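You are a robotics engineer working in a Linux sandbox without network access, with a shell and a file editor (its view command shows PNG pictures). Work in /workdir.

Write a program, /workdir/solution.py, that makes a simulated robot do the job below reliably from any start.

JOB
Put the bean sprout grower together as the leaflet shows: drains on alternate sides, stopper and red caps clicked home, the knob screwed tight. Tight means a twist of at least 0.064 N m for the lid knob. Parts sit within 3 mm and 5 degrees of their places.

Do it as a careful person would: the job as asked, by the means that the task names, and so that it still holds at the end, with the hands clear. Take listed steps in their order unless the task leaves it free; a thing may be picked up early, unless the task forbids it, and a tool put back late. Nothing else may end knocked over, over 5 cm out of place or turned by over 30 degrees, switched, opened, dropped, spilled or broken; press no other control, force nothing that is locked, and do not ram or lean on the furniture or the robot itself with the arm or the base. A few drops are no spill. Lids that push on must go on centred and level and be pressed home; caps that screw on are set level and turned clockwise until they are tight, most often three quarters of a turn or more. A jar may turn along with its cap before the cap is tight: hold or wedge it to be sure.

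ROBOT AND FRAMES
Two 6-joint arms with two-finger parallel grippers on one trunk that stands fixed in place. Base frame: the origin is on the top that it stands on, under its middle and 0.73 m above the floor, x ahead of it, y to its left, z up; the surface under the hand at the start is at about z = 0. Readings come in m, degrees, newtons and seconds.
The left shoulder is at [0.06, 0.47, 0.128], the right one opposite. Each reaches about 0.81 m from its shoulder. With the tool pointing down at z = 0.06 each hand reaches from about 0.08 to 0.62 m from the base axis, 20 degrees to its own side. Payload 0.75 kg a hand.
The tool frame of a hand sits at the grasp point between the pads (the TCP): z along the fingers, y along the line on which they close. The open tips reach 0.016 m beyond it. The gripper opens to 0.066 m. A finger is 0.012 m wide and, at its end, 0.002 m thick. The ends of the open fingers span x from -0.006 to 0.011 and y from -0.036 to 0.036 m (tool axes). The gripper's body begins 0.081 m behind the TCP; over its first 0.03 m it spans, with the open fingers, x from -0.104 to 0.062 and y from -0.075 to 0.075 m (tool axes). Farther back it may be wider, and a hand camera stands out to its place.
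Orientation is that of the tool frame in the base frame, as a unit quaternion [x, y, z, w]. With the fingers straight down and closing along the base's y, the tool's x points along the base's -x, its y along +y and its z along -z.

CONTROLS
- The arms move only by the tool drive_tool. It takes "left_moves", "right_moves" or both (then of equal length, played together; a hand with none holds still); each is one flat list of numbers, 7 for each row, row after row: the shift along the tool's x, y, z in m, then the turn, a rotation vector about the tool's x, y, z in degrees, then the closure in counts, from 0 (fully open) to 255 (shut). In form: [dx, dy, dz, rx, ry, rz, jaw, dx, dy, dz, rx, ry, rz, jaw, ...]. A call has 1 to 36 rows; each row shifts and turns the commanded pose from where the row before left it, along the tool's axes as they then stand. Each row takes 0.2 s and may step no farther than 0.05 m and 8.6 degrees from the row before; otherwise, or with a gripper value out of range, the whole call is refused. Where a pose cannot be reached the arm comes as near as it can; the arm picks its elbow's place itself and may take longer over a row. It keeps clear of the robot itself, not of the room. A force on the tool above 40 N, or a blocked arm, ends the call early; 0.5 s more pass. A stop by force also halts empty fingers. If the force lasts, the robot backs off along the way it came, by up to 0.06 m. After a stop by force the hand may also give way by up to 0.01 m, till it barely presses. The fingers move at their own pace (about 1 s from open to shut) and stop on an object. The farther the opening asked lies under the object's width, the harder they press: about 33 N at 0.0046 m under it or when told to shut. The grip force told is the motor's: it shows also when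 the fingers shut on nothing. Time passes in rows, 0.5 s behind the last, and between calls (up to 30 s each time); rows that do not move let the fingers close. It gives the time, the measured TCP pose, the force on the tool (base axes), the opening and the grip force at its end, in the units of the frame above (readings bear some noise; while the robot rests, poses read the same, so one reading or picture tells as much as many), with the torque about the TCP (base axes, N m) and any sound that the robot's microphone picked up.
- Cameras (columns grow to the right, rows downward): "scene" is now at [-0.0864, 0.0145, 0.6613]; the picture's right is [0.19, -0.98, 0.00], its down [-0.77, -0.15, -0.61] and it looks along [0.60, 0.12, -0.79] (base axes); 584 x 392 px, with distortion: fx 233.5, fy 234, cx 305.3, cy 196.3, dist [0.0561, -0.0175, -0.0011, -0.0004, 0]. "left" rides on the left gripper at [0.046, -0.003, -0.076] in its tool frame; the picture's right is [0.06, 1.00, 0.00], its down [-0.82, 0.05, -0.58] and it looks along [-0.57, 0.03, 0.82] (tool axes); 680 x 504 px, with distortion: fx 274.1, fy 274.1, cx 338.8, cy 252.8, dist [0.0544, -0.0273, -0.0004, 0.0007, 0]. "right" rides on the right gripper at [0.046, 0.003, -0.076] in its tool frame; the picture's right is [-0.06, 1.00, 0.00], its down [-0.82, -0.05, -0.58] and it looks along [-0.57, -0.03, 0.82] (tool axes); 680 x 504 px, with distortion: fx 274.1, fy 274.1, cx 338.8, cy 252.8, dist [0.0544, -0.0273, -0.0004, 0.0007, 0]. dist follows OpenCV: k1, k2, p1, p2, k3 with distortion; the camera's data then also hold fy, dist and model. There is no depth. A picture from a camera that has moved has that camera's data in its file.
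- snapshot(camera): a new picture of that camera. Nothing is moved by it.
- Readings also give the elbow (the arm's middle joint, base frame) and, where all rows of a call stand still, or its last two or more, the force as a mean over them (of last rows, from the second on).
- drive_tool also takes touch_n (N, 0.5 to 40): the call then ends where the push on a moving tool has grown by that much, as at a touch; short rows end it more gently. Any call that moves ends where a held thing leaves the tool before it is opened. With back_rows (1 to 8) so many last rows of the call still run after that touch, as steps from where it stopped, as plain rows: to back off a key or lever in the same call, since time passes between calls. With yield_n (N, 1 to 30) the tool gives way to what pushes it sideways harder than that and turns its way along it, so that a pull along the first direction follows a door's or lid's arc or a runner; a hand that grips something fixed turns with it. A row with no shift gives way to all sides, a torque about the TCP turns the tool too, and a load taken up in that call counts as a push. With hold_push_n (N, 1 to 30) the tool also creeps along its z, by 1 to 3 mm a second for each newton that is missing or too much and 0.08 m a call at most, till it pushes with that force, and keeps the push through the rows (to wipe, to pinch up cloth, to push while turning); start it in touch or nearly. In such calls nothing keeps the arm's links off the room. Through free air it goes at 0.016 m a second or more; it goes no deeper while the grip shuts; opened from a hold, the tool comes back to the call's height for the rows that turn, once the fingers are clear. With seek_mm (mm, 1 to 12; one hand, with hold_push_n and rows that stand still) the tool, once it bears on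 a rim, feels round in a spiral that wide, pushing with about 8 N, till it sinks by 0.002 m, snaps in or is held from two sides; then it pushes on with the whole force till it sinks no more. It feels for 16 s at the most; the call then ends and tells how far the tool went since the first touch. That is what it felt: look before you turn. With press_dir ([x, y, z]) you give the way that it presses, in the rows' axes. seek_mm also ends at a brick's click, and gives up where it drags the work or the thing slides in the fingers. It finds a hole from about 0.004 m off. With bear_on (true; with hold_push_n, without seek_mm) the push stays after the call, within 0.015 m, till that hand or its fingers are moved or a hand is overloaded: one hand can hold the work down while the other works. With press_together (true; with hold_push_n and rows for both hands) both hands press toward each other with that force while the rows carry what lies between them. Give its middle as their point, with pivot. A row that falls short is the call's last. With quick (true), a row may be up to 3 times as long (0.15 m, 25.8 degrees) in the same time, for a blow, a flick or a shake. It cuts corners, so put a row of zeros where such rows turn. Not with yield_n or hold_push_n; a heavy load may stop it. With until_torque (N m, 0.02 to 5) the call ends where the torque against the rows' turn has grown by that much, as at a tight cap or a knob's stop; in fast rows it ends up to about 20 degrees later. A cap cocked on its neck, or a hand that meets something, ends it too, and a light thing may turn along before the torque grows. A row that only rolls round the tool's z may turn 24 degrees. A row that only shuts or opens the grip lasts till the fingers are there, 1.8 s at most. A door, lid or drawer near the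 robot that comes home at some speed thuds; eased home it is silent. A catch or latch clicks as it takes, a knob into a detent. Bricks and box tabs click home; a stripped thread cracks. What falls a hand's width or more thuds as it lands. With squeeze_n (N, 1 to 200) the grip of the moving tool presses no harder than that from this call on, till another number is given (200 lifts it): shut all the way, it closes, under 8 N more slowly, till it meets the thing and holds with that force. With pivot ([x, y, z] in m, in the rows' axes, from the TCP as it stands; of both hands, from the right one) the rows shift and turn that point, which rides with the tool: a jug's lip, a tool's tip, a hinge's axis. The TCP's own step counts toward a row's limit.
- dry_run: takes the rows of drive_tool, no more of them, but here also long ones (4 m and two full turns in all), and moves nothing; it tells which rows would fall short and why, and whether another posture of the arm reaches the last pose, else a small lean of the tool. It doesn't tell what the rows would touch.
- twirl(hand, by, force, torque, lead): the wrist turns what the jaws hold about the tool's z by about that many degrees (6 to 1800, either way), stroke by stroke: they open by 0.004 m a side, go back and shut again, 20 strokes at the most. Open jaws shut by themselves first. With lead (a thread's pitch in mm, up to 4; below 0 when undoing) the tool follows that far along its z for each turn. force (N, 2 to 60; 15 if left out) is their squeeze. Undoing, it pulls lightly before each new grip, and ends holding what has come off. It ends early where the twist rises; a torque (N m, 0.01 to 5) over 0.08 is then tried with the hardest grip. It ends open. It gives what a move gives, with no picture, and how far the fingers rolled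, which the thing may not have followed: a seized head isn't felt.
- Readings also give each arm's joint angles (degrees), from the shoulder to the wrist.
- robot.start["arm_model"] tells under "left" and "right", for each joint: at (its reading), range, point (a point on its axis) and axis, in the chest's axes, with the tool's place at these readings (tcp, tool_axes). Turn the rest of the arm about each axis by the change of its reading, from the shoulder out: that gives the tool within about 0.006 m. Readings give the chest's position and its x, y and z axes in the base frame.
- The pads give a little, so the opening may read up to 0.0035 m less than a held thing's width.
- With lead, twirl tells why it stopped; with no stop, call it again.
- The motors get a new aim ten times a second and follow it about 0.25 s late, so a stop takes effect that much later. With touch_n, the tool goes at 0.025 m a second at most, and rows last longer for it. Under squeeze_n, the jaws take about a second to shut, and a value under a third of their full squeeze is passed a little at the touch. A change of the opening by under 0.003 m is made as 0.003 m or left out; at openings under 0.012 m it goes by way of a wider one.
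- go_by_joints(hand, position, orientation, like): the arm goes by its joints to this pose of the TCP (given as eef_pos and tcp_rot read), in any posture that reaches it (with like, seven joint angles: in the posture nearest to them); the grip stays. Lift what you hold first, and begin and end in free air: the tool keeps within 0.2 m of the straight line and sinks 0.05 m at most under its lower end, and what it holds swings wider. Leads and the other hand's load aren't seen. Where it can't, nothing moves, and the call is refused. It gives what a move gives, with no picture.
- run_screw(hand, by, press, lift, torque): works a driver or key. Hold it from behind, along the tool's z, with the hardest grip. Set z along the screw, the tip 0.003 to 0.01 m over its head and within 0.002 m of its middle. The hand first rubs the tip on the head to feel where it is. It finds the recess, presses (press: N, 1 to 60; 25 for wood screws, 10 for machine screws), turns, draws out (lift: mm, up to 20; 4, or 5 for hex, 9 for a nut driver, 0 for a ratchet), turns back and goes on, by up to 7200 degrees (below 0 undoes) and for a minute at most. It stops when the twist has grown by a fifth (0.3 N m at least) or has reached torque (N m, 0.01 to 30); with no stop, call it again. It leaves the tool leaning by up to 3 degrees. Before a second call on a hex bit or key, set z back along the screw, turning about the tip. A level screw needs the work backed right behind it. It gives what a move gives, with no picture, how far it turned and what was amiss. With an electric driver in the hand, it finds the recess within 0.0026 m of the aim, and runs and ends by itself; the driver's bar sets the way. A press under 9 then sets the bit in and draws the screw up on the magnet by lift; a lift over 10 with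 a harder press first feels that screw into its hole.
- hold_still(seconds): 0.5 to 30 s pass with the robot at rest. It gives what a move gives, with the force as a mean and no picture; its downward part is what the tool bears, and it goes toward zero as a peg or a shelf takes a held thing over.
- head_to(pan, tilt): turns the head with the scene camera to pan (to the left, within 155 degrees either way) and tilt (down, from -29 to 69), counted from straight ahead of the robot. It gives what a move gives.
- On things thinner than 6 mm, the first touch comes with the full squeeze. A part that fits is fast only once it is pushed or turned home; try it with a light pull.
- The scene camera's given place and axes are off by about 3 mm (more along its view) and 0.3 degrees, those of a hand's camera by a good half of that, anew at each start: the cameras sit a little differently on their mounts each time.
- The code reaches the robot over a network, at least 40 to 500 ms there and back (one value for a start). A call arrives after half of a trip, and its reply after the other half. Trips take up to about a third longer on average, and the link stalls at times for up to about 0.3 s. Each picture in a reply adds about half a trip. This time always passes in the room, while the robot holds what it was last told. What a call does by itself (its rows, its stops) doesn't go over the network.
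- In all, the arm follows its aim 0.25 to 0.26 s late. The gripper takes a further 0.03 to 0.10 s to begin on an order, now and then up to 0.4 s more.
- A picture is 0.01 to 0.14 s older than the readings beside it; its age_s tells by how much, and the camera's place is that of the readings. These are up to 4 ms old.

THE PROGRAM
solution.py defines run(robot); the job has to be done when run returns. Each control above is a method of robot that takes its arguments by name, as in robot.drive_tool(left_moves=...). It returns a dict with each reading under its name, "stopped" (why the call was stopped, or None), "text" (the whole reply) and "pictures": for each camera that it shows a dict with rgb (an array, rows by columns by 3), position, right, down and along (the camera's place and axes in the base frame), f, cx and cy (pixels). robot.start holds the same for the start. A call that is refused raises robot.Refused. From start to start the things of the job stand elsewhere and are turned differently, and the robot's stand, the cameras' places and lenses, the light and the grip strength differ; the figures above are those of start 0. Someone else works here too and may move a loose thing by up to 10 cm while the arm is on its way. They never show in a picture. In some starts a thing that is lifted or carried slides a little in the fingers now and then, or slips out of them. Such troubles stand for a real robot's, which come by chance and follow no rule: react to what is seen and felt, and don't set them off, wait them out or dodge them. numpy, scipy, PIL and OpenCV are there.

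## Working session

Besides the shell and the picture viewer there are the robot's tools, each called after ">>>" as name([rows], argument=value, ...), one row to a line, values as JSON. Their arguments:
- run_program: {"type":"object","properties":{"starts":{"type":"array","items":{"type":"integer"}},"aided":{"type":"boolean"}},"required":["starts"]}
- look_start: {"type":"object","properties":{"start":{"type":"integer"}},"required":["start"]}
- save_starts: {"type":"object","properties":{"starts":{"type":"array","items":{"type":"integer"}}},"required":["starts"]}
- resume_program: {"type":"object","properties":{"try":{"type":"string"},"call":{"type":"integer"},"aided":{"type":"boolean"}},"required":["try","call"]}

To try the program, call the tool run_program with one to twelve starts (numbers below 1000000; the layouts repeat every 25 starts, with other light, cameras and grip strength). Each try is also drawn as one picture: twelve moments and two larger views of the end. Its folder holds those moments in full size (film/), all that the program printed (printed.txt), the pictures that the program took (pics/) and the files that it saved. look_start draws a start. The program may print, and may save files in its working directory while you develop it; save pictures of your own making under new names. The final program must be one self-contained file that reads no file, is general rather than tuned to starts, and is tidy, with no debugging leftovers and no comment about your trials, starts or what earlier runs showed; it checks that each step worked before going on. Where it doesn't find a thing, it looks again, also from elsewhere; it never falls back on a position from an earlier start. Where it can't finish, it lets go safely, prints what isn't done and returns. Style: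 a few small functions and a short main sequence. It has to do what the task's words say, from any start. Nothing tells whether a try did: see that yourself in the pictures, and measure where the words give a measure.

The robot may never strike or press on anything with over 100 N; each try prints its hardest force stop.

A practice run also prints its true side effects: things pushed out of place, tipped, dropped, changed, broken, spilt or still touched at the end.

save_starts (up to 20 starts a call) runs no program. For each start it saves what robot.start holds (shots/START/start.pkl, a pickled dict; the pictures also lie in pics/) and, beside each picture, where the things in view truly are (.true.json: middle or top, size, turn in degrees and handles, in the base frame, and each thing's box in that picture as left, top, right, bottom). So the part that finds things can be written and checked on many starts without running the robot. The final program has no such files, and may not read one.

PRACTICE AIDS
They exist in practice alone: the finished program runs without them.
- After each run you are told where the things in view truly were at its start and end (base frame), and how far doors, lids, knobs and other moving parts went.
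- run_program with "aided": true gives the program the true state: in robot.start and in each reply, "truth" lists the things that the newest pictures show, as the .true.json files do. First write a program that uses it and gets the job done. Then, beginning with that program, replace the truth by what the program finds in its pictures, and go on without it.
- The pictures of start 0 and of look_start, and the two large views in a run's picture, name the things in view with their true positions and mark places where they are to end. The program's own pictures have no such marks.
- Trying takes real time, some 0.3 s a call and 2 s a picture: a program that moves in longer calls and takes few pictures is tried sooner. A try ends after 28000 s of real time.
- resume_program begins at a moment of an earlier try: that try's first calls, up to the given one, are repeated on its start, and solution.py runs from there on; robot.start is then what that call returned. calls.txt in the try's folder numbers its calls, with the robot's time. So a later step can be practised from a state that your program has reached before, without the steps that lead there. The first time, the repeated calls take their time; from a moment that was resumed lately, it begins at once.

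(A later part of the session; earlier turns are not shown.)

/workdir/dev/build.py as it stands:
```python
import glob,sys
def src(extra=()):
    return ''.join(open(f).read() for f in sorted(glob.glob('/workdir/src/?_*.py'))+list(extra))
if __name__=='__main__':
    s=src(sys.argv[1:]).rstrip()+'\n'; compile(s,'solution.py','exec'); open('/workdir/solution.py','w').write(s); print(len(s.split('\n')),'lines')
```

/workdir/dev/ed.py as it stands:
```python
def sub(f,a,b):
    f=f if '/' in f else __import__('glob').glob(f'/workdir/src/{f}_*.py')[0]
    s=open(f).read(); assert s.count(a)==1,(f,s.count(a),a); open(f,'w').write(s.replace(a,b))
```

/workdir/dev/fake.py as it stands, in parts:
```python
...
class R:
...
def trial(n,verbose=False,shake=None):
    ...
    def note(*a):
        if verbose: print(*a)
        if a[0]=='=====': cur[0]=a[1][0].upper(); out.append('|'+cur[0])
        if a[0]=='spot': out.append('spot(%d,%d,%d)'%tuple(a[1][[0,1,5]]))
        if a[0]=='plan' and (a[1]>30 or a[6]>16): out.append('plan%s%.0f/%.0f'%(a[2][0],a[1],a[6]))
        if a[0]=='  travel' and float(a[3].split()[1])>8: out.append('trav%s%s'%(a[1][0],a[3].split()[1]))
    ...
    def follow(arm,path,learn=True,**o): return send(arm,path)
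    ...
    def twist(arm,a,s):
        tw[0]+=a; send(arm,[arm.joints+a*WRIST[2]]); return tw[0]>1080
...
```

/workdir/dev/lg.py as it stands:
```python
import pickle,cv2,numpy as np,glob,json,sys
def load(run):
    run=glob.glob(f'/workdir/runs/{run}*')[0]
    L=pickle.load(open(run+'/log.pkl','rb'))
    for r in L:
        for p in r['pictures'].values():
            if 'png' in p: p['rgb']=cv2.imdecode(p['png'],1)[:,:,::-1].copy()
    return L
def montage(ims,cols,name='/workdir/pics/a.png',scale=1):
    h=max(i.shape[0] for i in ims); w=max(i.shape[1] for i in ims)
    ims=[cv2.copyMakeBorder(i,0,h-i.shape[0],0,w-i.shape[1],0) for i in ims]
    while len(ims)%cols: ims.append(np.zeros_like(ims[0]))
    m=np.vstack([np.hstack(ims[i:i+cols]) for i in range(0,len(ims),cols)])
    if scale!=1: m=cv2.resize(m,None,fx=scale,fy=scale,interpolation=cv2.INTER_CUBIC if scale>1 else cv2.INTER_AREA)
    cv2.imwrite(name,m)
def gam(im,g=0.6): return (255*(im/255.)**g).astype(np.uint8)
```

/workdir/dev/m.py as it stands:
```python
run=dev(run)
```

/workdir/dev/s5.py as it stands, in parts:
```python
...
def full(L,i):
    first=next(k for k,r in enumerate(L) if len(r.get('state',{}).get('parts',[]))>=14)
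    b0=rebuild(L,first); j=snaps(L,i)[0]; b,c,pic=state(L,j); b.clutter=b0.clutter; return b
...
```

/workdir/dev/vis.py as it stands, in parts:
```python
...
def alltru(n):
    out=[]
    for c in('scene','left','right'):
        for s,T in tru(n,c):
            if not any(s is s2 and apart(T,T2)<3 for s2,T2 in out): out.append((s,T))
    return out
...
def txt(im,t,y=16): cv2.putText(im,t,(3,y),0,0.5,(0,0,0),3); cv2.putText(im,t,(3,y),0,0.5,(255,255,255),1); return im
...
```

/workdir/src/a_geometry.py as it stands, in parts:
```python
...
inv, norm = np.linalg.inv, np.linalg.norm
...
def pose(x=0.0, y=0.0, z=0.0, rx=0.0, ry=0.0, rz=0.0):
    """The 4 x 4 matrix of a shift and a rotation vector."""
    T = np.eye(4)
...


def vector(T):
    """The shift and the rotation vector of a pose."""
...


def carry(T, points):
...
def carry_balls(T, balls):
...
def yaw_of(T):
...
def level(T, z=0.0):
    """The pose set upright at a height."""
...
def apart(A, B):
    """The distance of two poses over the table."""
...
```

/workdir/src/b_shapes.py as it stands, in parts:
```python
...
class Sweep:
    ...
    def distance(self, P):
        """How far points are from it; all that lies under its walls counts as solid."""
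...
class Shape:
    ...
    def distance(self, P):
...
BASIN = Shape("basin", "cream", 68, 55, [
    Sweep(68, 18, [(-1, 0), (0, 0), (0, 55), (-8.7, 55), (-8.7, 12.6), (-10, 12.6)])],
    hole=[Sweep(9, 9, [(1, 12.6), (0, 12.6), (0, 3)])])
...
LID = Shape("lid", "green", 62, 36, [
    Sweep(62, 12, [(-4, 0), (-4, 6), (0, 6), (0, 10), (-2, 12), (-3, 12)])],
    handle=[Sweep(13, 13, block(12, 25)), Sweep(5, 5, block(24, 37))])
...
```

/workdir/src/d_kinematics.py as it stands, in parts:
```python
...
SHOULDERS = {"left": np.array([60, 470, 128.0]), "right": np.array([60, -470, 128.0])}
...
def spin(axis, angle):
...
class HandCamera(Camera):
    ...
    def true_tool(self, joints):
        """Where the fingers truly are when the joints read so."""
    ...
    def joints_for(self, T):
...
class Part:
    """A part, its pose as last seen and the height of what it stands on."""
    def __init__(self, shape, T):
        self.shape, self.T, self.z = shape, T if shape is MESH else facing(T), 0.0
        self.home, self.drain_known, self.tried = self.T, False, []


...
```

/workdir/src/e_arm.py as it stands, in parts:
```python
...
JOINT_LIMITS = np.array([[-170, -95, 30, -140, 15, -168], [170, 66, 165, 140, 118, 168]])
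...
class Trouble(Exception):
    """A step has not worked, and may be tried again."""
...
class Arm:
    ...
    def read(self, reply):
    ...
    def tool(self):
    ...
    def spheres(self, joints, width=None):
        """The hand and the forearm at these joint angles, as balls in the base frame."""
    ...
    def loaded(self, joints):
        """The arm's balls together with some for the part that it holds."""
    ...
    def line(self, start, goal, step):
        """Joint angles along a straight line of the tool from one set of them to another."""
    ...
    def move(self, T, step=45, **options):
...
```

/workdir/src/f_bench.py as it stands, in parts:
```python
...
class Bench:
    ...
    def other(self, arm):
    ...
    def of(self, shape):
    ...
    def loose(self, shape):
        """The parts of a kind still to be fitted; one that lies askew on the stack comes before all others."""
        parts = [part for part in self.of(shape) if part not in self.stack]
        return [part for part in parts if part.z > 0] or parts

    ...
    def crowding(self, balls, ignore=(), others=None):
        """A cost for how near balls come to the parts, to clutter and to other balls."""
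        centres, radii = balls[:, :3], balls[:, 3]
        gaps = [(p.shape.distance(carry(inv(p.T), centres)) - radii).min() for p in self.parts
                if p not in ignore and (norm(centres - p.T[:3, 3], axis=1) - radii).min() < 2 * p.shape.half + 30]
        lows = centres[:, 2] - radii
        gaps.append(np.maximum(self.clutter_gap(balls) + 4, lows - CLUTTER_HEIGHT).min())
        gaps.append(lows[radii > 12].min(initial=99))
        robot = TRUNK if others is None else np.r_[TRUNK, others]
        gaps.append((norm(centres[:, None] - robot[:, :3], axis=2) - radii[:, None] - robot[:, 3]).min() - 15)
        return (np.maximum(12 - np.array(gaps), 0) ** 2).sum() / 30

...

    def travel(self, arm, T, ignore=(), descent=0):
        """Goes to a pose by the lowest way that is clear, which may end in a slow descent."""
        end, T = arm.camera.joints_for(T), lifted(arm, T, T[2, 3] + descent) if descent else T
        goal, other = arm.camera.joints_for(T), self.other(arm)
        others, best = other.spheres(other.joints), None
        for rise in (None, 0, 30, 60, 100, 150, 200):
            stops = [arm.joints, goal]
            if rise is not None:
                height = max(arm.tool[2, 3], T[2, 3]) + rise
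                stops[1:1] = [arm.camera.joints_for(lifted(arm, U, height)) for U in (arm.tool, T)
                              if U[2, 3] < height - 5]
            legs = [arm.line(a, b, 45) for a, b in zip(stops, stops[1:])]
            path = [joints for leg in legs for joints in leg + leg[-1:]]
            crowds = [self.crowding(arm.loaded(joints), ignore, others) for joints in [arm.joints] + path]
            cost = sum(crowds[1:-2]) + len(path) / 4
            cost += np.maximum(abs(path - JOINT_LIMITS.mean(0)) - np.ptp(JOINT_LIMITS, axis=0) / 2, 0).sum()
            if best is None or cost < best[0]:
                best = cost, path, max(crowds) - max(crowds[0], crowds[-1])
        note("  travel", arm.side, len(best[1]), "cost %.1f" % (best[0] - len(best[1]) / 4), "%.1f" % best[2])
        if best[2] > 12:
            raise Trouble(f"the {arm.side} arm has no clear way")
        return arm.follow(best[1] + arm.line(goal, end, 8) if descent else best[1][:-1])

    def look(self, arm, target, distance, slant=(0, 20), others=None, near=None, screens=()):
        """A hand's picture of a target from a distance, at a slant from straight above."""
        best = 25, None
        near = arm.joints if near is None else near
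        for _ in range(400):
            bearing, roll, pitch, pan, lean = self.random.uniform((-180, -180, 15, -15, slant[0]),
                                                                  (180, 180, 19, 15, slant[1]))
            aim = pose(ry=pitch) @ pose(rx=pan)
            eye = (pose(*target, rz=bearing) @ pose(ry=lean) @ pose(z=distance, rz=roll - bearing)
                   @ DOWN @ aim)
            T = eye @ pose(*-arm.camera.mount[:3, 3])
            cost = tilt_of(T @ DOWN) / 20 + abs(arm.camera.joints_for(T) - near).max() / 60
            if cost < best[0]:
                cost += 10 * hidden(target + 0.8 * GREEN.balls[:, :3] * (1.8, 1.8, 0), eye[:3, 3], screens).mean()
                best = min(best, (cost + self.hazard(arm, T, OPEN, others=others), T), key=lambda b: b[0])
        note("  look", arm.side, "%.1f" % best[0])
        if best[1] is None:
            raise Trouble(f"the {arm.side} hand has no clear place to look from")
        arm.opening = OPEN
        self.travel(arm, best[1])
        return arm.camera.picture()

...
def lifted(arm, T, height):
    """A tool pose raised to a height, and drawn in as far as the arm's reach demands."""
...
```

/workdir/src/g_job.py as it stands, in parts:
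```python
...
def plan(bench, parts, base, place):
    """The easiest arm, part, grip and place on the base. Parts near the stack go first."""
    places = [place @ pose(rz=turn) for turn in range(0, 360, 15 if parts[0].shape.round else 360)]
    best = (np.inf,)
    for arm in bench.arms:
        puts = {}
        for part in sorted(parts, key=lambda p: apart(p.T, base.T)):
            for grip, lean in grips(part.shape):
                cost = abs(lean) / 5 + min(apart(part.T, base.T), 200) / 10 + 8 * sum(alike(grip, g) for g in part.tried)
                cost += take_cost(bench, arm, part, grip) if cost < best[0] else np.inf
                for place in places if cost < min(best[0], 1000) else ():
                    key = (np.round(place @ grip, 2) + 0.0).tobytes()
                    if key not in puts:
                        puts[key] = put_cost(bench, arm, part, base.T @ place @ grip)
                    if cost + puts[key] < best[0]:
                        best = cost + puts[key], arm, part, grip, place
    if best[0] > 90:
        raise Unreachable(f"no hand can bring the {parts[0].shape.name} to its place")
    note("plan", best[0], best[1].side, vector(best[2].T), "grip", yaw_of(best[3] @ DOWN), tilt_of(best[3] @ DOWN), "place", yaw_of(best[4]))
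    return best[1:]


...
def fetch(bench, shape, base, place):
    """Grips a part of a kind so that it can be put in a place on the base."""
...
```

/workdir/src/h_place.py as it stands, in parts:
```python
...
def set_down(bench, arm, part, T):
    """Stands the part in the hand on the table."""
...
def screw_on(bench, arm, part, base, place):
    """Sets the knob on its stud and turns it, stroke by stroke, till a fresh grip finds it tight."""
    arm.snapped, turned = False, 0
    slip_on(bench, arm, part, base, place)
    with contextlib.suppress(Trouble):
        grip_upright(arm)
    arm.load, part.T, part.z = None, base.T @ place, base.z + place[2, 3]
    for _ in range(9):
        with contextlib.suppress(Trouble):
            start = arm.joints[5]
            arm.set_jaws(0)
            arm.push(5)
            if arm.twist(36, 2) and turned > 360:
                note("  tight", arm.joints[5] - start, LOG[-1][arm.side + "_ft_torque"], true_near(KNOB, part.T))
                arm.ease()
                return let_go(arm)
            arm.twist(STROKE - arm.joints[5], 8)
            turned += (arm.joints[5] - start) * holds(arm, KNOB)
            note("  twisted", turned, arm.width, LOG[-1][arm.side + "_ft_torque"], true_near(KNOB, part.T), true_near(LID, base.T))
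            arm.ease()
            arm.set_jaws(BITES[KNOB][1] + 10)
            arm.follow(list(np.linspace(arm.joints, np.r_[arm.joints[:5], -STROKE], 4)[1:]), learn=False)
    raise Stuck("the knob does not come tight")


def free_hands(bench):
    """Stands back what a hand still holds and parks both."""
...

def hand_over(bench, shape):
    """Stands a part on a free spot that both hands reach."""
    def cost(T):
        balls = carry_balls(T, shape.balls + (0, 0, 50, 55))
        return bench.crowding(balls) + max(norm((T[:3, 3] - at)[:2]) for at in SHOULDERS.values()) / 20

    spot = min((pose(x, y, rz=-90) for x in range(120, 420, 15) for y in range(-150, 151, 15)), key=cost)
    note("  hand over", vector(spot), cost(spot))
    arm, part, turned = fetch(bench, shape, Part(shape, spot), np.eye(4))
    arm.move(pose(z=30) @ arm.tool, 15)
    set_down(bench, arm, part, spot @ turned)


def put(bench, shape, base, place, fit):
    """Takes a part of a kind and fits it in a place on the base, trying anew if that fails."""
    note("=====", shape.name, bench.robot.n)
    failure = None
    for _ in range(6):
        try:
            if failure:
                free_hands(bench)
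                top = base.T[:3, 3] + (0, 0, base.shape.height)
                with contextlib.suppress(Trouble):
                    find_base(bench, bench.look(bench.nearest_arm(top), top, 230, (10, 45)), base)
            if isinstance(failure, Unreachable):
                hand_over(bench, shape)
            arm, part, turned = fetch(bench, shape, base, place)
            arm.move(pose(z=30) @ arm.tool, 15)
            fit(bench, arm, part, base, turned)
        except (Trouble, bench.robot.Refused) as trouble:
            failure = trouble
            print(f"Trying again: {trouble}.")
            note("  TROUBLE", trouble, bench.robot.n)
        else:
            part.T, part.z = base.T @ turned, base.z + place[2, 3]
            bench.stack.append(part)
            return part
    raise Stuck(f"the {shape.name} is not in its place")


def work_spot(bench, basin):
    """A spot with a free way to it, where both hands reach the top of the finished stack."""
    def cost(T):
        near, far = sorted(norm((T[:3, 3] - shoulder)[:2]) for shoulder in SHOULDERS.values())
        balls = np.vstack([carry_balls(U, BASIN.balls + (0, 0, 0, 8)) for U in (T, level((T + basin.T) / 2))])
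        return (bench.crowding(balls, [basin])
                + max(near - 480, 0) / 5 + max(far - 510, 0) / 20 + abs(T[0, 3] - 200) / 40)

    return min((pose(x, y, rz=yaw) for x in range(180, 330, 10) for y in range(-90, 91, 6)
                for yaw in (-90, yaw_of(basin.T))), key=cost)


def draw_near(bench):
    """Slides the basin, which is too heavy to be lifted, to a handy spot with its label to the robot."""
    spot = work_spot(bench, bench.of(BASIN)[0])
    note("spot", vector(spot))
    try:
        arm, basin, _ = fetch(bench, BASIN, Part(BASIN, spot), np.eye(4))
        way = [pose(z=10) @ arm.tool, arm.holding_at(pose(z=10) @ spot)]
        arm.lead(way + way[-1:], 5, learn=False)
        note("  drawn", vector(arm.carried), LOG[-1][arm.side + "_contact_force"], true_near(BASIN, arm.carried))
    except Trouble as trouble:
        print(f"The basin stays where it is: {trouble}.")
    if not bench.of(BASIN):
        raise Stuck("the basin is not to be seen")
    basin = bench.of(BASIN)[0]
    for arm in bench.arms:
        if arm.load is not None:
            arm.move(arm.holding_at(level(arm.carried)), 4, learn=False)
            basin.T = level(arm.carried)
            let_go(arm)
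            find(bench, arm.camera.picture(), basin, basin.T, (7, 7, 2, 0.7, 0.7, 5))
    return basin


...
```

```bash
cd /workdir/dev; python3 - <<'E'
from ed import sub
sub('g','best[0] > 90','best[0] > 70')
sub('/workdir/dev/fake.py',"        if a[0]=='spot':","        if a[0]=='  TROUBLE' or a[0]=='  hand over' or a[0]=='  look' and float(a[2])>8: out.append(' '.join(map(str,a)))\n        if a[0]=='spot':")
E
export OMP_NUM_THREADS=1; (python3 fake.py 0 1 2 3 4 5 6 7 8 9 10 11 12 > f1.txt 2>&1 &  python3 fake.py 13 14 15 16 17 18 19 20 21 22 23 24 > f2.txt 2>&1; wait); cat f1.txt f2.txt | sed 's/ |/|/g' | cut -c1-260
```

```text
0 spot(200,-18,-89)|S|G|M seem28|C|G|M seem46|C|G|M seem21|C|B|C|L|K planr27/30 rows 2142 cpu 16s
1 spot(200,-24,-89)|S planl24/20|G|M seem29|C|G|M seem46|C|G|M seem45|C|B|C|L|K seel44 rows 2175 cpu 18s
2 spot(200,-18,-89)|S|G|M seem29|C|G|M seem46|C|G|M seem49|C|B|C|L|K seel44 rows 2084 cpu 15s
3 spot(200,-24,-89)|S|G|M seem29|C|G|M seem46|C|G|M seem49|C|B|C|L|K seel45 rows 2146 cpu 18s
4 spot(200,-18,-89)|S|G|M seem28|C|G|M seem46|C|G|M seem39|C|B|C|L|K rows 2206 cpu 20s
5 spot(180,6,-89)|S|G|M|C|G|M seem46|C|G|M planr33/5 seem21|C|B|C|L|K LIMIT[ 76.  31.  41.  -0. 108. 187.] travr43.2 rows 2233 cpu 14s
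6 spot(200,-18,-89)|S|G|M seem29|C|G|M seem46|C|G|M planr34/0 seem39|C|B|C|L|K rows 2179 cpu 19s
7 spot(200,-48,-89)|S|G|M seem29|C|G|M seem46|C|G|M planr48/15 travr8.5 seem45|C|B|C|L|K rows 2211 cpu 17s
8 spot(200,12,-92)|S planl26/20|G|M seem49|C|G|M seem39|C|G|M seem13|C|B|C|L|K LIMIT[-73.  27.  47.  -0. 105. 190.] rows 2218 cpu 18s
9 spot(200,-12,-89)|S|G|M seem28|C|G|M seem46|C|G|M planr31/0 seem39|C|B|C|L|K planr26/20 rows 2199 cpu 14s
10 spot(190,-24,-102)|S planl24/20 sees31|G|M|C|G|M seem47|C|G|M planr33/0 seem49|C|B|C|L|K rows 2281 cpu 17s
11 spot(200,-12,-89)|S|G|M seem29|C|G|M seem46|C|G|M seem49|C|B|C|L|K travr13.4 rows 2277 cpu 17s
12 spot(200,-18,-89)|S|G|M seem28|C|G|M seem46|C|G|M seem39|C|B|C|L|K rows 2234 cpu 15s
13 spot(200,-18,-87)|S|G|M seem31|C|G|M|C|G|M planr33/0 seem39|C|B|C|L|K seel45 rows 2116 cpu 19s
14 spot(200,-18,-89)|S|G|M seem29|C|G|M seem46|C|G|M seem21|C|B|C|L|K rows 2136 cpu 17s
15 spot(200,-18,-89)|S|G|M seem28|C|G|M seem46|C|G|M planr26/30|C|B|C|L|K planr25/20 rows 2155 cpu 16s
16 spot(200,-18,-89)|S|G|M seem29|C|G|M seem46|C|G|M planr26/30|C|B|C planr24/20|L|K seel49 rows 2277 cpu 16s
17 spot(240,-90,-89)|S planr27/30 sees21|G|M seem24|C|G|M|C|G planl70/30 planl70/30|M planr32/20   look left 12.7 seem32|C|B planl27/30 planl27/30|C planr26/30|L|K LIMIT[ 65.  12.  70.  -0.  98. 176.] rows 2293 cpu 20s
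Trying again: the left arm has no clear way.
Trying again: the left arm has no clear way.
Trying again: the left arm has no clear way.
Trying again: the left arm has no clear way.
Trying again: the left arm has no clear way.
Trying again: the left arm has no clear way.
18 spot(290,36,-89)|S|G|M seem8|C|G|M|C|G|M|C|B|C planl22/20 travl88.6   TROUBLE the left arm has no clear way 0 planl22/20 travl92.1   TROUBLE the left arm has no clear way 0 planl22/20 travl91.6   TROUBLE the left arm has no clear way 0 planl22/20 travl43.6 
19 spot(200,-36,-89)|S planl24/20 sees29|G|M seem29|C|G|M seem46|C|G planl26/30 planl26/30|M seem45|C|B|C|L|K seel49 rows 2217 cpu 19s
20 spot(200,-18,-89)|S|G|M seem29|C|G|M seem46|C|G|M planr27/30|C|B|C|L|K rows 2287 cpu 20s
21 spot(200,-12,-84)|S|G|M seem48|C|G|M|C|G|M planr34/0 seem39|C|B|C|L|K planr25/20 rows 2228 cpu 17s
22 spot(200,-18,-89)|S|G|M seem29|C|G|M seem46|C|G|M planr35/5 seem21|C|B|C|L|K rows 2176 cpu 17s
23 spot(200,-18,-89)|S|G|M seem29|C|G|M seem46|C|G|M planr33/0 seem39|C|B|C|L|K seel43 rows 2228 cpu 17s
24 spot(280,-24,-89)|S|G|M|C|G|M|C|G|M seem49|C|B|C|L|K planr41/30 travr28.3 rows 2301 cpu 17s
```

```bash
cd /workdir/dev; cat > s6.py <<'E'
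from vis import *
ims=[]
for n in (17,18,24,7,5,22):
    im=np.full((400,640,3),255,np.uint8); px=lambda p:(int(320-p[1]*0.6),int(390-p[0]*0.6))
    for s,T in alltru(n):
        col={'cream':(150,200,220),'green':(0,140,0),'blue':(255,100,0),'white':(180,180,180),'red':(0,0,255),'wood':(0,120,200),'black':(0,0,0)}[s.colour]
        if s.round: cv2.circle(im,px(T[:3,3]),int(s.half*.6),col,-1)
        else: cv2.fillPoly(im,[np.int32([px(p) for p in carry(T,np.array([(1,1,0),(1,-1,0),(-1,-1,0),(-1,1,0)])*s.half)])],col if s is not LID else (100,220,100))
    for p,r in(((0,0),40),((60,470),100),((60,-470),100),((342,510),53),((342,-510),50)): cv2.circle(im,px(p),int(r*.6),(90,90,90),2)
    cv2.rectangle(im,px((132,50)),px((268,-86)),(255,0,255),1); cv2.rectangle(im,(0,0),(639,399),(0,0,0),1)
    ims.append(txt(im,str(n)))
montage(ims,3)
E
python3 s6.py; python3 fake.py 7 -v | awk '/=====/{c++} c==9' | head -12 | cut -c1-150
```

```text
===== mesh 0
plan 47.879178725822364 right [ 214. -397.    0.    0.    0.  -66.] grip 180.0 14.999999999999996 place 0.0
  travel left 18 cost 0.0 0.0
  travel right 10 cost 5.4 0.0
   see mesh 114
  at grip [ 0.26  0.   -0.97  0.   -0.    0.  ]
  closed 4.7
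  travel right 8 cost 8.5 0.0
  look left 6.1
  travel left 14 cost 0.0 0.0
   see green tray 150
  travel right 5 cost 0.0 0.0
```

View /workdir/pics/a.png

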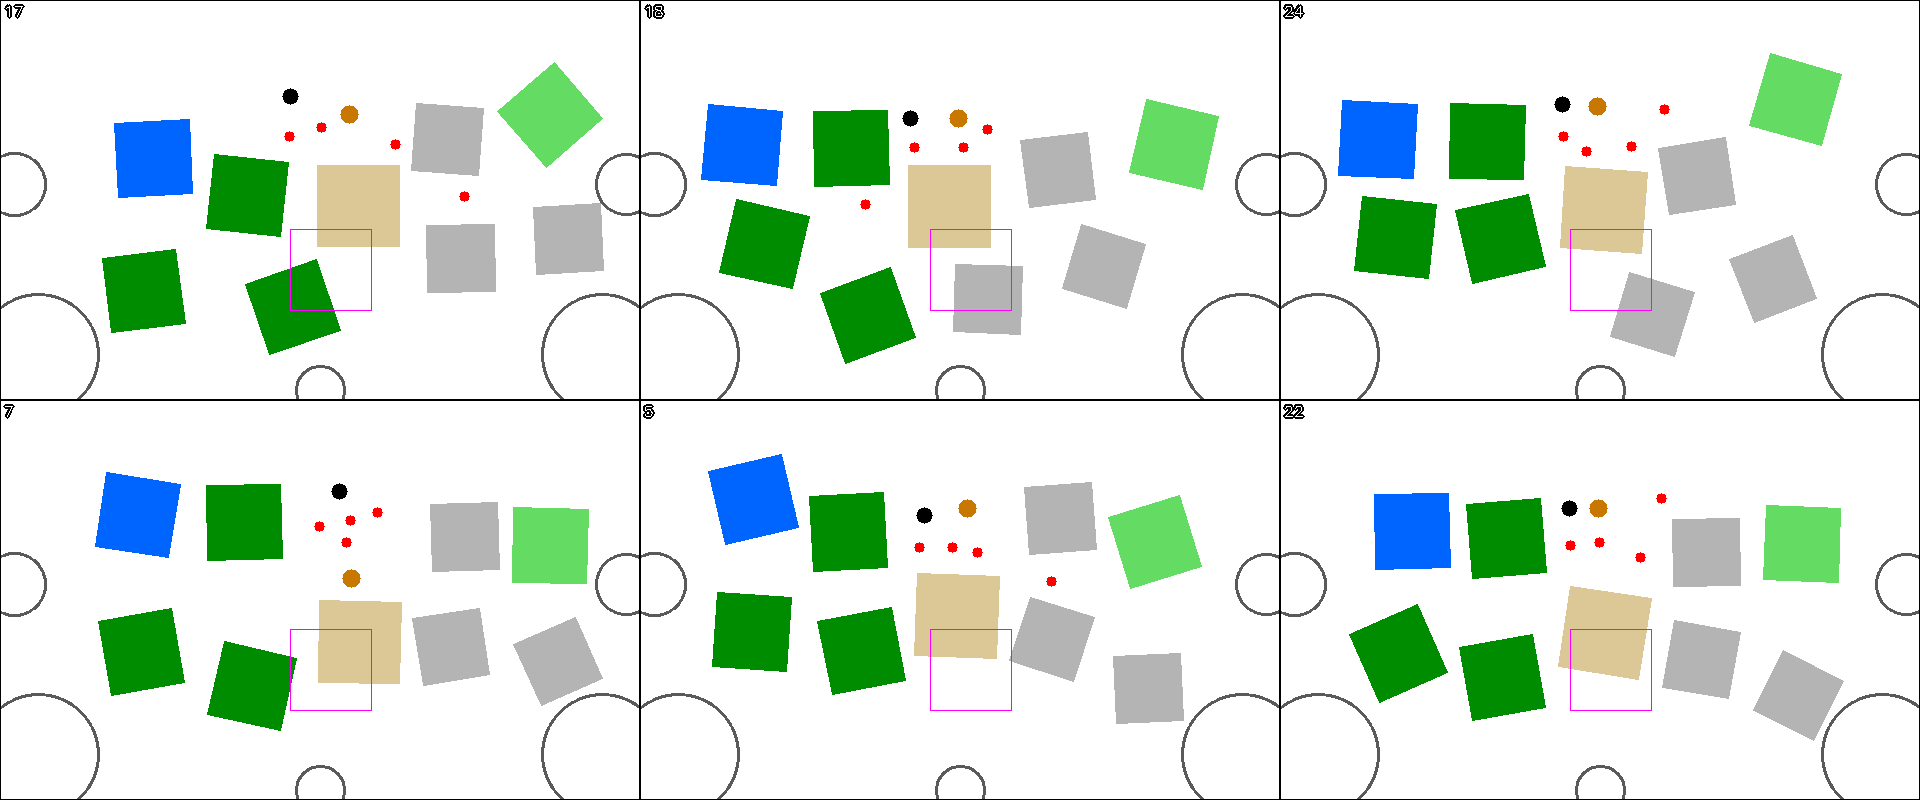

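```bash
cd /workdir/dev; python3 - <<'E'
from ed import sub
sub('d','self.home, self.drain_known, self.tried = self.T, False, []','''self.home, self.drain_known, self.in_the_way, self.tried = self.T, False, False, []

    def gap(self, balls):
        """The gap between the part and the nearest of some balls, if that is near."""
        if (norm(balls[:, :3] - self.T[:3, 3], axis=1) - balls[:, 3]).min() > 2 * self.shape.half + 30:
            return np.inf
        return (self.shape.distance(carry(inv(self.T), balls[:, :3])) - balls[:, 3]).min()''')
sub('f','''        gaps = [(p.shape.distance(carry(inv(p.T), centres)) - radii).min() for p in self.parts
                if p not in ignore and (norm(centres - p.T[:3, 3], axis=1) - radii).min() < 2 * p.shape.half + 30]
''','''        gaps = [part.gap(balls) for part in self.parts if part not in ignore]
''')
sub('f','''; one that lies askew on the stack comes before all others."""''','''; one that is in the way or askew on the stack comes first."""''')
sub('f','if part.z > 0] or parts','if part.z > 0 or part.in_the_way] or parts')
s=open('../src/f_bench.py').read(); a=s.index('    def travel('); z=s.index('    def look(')
s=s[:a]+'''    def travel(self, arm, T, ignore=(), descent=0):
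        """Goes to a pose by the first way that is clear, which may end in a slow descent."""
        above = lifted(arm, T, T[2, 3] + descent) if descent else T
        others, best = self.other(arm).spheres(self.other(arm).joints), None
        for via in detours(arm, above):
            stops = [arm.joints] + [arm.camera.joints_for(U) for U in via + [above]]
            legs = [arm.line(a, b, 45) for a, b in zip(stops, stops[1:])]
            path = [joints for leg in legs for joints in leg + leg[-1:]]
            crowds = [self.crowding(arm.loaded(joints), ignore, others) for joints in [arm.joints] + path]
            cost = sum(crowds[1:-2]) + len(path) / 4
            cost += np.maximum(abs(path - JOINT_LIMITS.mean(0)) - np.ptp(JOINT_LIMITS, axis=0) / 2, 0).sum()
            if best is None or cost < best[0]:
                best = cost, path, max(crowds) - max(crowds[0], crowds[-1])
            if cost < len(path) / 4 + 0.2:
                break
        cost, path, worst = best
        note("  travel", arm.side, len(path), "cost %.1f" % (cost - len(path) / 4), "%.1f" % worst)
        if worst > 12:
            raise Trouble(f"the {arm.side} arm has no clear way")
        return arm.follow(path + arm.line(path[-1], arm.camera.joints_for(T), 8) if descent else path[:-1])

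'''+s[z:]
s=s.rstrip()+'''


def detours(arm, T):
    """Lists of poses to pass on the way to a pose: none, ever higher ones, then some to the side."""
    yield []
    for rise in (0, 30, 60, 100, 150, 200):
        height = max(arm.tool[2, 3], T[2, 3]) + rise
        yield [lifted(arm, U, height) for U in (arm.tool, T) if U[2, 3] < height - 5]
    for rise, bearing in itertools.product((40, 120), range(0, 360, 45)):
        middle = arm.camera.true_tool((arm.joints + arm.camera.joints_for(T)) / 2)
        middle[:3, 3] = (arm.tool + T)[:3, 3] / 2 + spin(2, bearing) @ (130, 0, 0)
        yield [lifted(arm, middle, middle[2, 3] + rise)]
'''
open('../src/f_bench.py','w').write(s)
s=open('../src/h_place.py').read(); a=s.index('def hand_over('); z=s.index('def put(')
s=s[:a]+'''def shift(bench, shape, margin, bother):
    """Stands a part of a kind on a spot with a free margin, where it is least bother."""
    def cost(T):
        return bench.crowding(carry_balls(T, shape.balls + (0, 0, margin, margin)), moving) + bother(T)

    moving = [part for part in bench.of(shape) if part.in_the_way]
    spot = min((pose(x, y, rz=-90) for x in range(70, 440, 15) for y in range(-300, 301, 15)), key=cost)
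    note("  shift", shape.name, vector(spot), cost(spot))
    arm, part, turned = fetch(bench, shape, Part(shape, spot), np.eye(4))
    arm.move(pose(z=30) @ arm.tool, 15)
    set_down(bench, arm, part, spot @ turned)


def stretch(T):
    """How far a pose is from the nearer and from the farther shoulder."""
    return sorted(norm((T[:3, 3] - shoulder)[:2]) for shoulder in SHOULDERS.values())


'''+s[z:]
a=s.index('def work_spot('); z=s.index('    try:\n        arm, basin')
s=s[:a]+'''def lane(basin, T):
    """Balls that fill the basin's way to a pose."""
    return np.vstack([carry_balls(U, BASIN.balls) for U in (T, level((T + basin.T) / 2))])


def work_spot(bench, basin):
    """A spot where both hands reach the top of the finished stack, with few parts in the way to it."""
    def cost(T):
        (near, far), balls = stretch(T), lane(basin, T)
        return (bench.crowding(balls + (0, 0, 8, 8), bench.parts)
                + sum(min(max(20 - part.gap(balls), 0) ** 2 / 30, 2) for part in bench.parts if part is not basin)
                + max(near - 480, 0) / 5 + max(far - 510, 0) / 20 + abs(T[0, 3] - 200) / 40)

    return min((pose(x, y, rz=yaw) for x in range(180, 330, 10) for y in range(-90, 91, 6)
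                for yaw in (-90, yaw_of(basin.T))), key=cost)


def clear_way(bench):
    """Moves aside what lies between the basin and the spot for it, and tells that spot."""
    for _ in range(4):
        basin = bench.of(BASIN)[0]
        spot = work_spot(bench, basin)
        note("spot", vector(spot))
        part = min((part for part in bench.parts if part is not basin), key=lambda part: part.gap(lane(basin, spot)))
        if part.gap(lane(basin, spot)) > 12:
            return spot
        part.in_the_way = True
        with contextlib.suppress(Trouble):
            shift(bench, part.shape, 10, lambda T: apart(T, part.T) / 100
                  + max(30 - Part(part.shape, T).gap(lane(basin, spot)), 0))
        part.in_the_way = False
        free_hands(bench)
    return level(basin.T)


def draw_near(bench):
    """Slides the basin, which is too heavy to be lifted, to a handy spot with its label to the robot."""
    spot = clear_way(bench)
'''+s[z:]
open('../src/h_place.py','w').write(s)
sub('h','                hand_over(bench, shape)\n','                shift(bench, shape, 50, lambda T: stretch(T)[1] / 20)\n')
sub('h','if arm.twist(36, 2) and turned > 360:','if turned > 360 and arm.twist(36, 2):')
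sub('/workdir/dev/fake.py',"a[0]=='  hand over'","a[0]=='  shift'")
E
export OMP_NUM_THREADS=1; (python3 fake.py 17 18 24 7 5 22 8 > f1.txt 2>&1 &  python3 fake.py 0 10 11 13 19 21 6 > f2.txt 2>&1; wait); cat f1.txt f2.txt | sed 's/ |/|/g; s/ seem[0-9]*//g; s/  */ /g' | cut -c1-300
```

```text
17 spot(200,-18,-89) shift green tray [ 85. -180. 0. 0. 0. -90.] 8.845017646908524 spot(200,-18,-89)|S planl24/20 sees31|G|M|C|G|M|C|G|M planr33/0|C|B|C|L|K seel49 rows 2287 cpu 15s
18 spot(200,-18,-89) shift mesh [ 70. -165. 0. 0. 0. -90.] 7.9645915210828395 spot(200,-18,-89)|S|G|M|C|G|M|C|G|M|C|B|C|L|K rows 2175 cpu 11s
24 spot(200,-18,-89) shift mesh [ 70. -165. 0. 0. 0. -90.] 7.4935416440659575 spot(200,-18,-89)|S|G|M|C|G|M|C|G|M|C|B|C|L|K planr24/20 rows 2337 cpu 11s
7 spot(200,-48,-89)|S|G|M|C|G|M|C|G|M planr48/15|C|B|C|L|K rows 2208 cpu 9s
5 spot(180,6,-89)|S|G|M|C|G|M|C|G|M planr33/5|C|B|C|L|K travr10.8 rows 2216 cpu 8s
22 spot(200,-18,-89)|S|G|M|C|G|M|C|G|M planr35/5|C|B|C|L|K rows 2170 cpu 9s
8 spot(200,12,-92)|S planl26/20|G|M|C|G|M|C|G|M|C|B|C|L|K rows 2209 cpu 8s
0 spot(200,-18,-89)|S|G|M|C|G|M|C|G|M|C|B|C|L|K planr27/30 rows 2134 cpu 10s
10 spot(190,-24,-102)|S planl24/20 sees31|G|M|C|G|M|C|G|M planr33/0|C|B|C|L|K rows 2273 cpu 9s
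11 spot(200,-12,-89)|S|G|M|C|G|M|C|G|M|C|B|C|L|K rows 2263 cpu 10s
13 spot(200,-18,-87)|S|G|M|C|G|M|C|G|M planr33/0|C|B|C|L|K seel45 rows 2113 cpu 9s
19 spot(200,-36,-89)|S planl24/20 sees29|G|M|C|G|M|C|G planl26/30 planl26/30|M|C|B|C|L|K seel49 rows 2209 cpu 8s
21 spot(200,-12,-84)|S|G|M|C|G|M|C|G|M planr34/0|C|B|C|L|K planr25/20 rows 2212 cpu 8s
6 spot(200,-18,-89)|S|G|M|C|G|M|C|G|M planr34/0|C|B|C|L|K rows 2174 cpu 7s
```

```bash
cd /workdir/dev; python3 build.py logger.py m.py
```

```text
1678 lines
```

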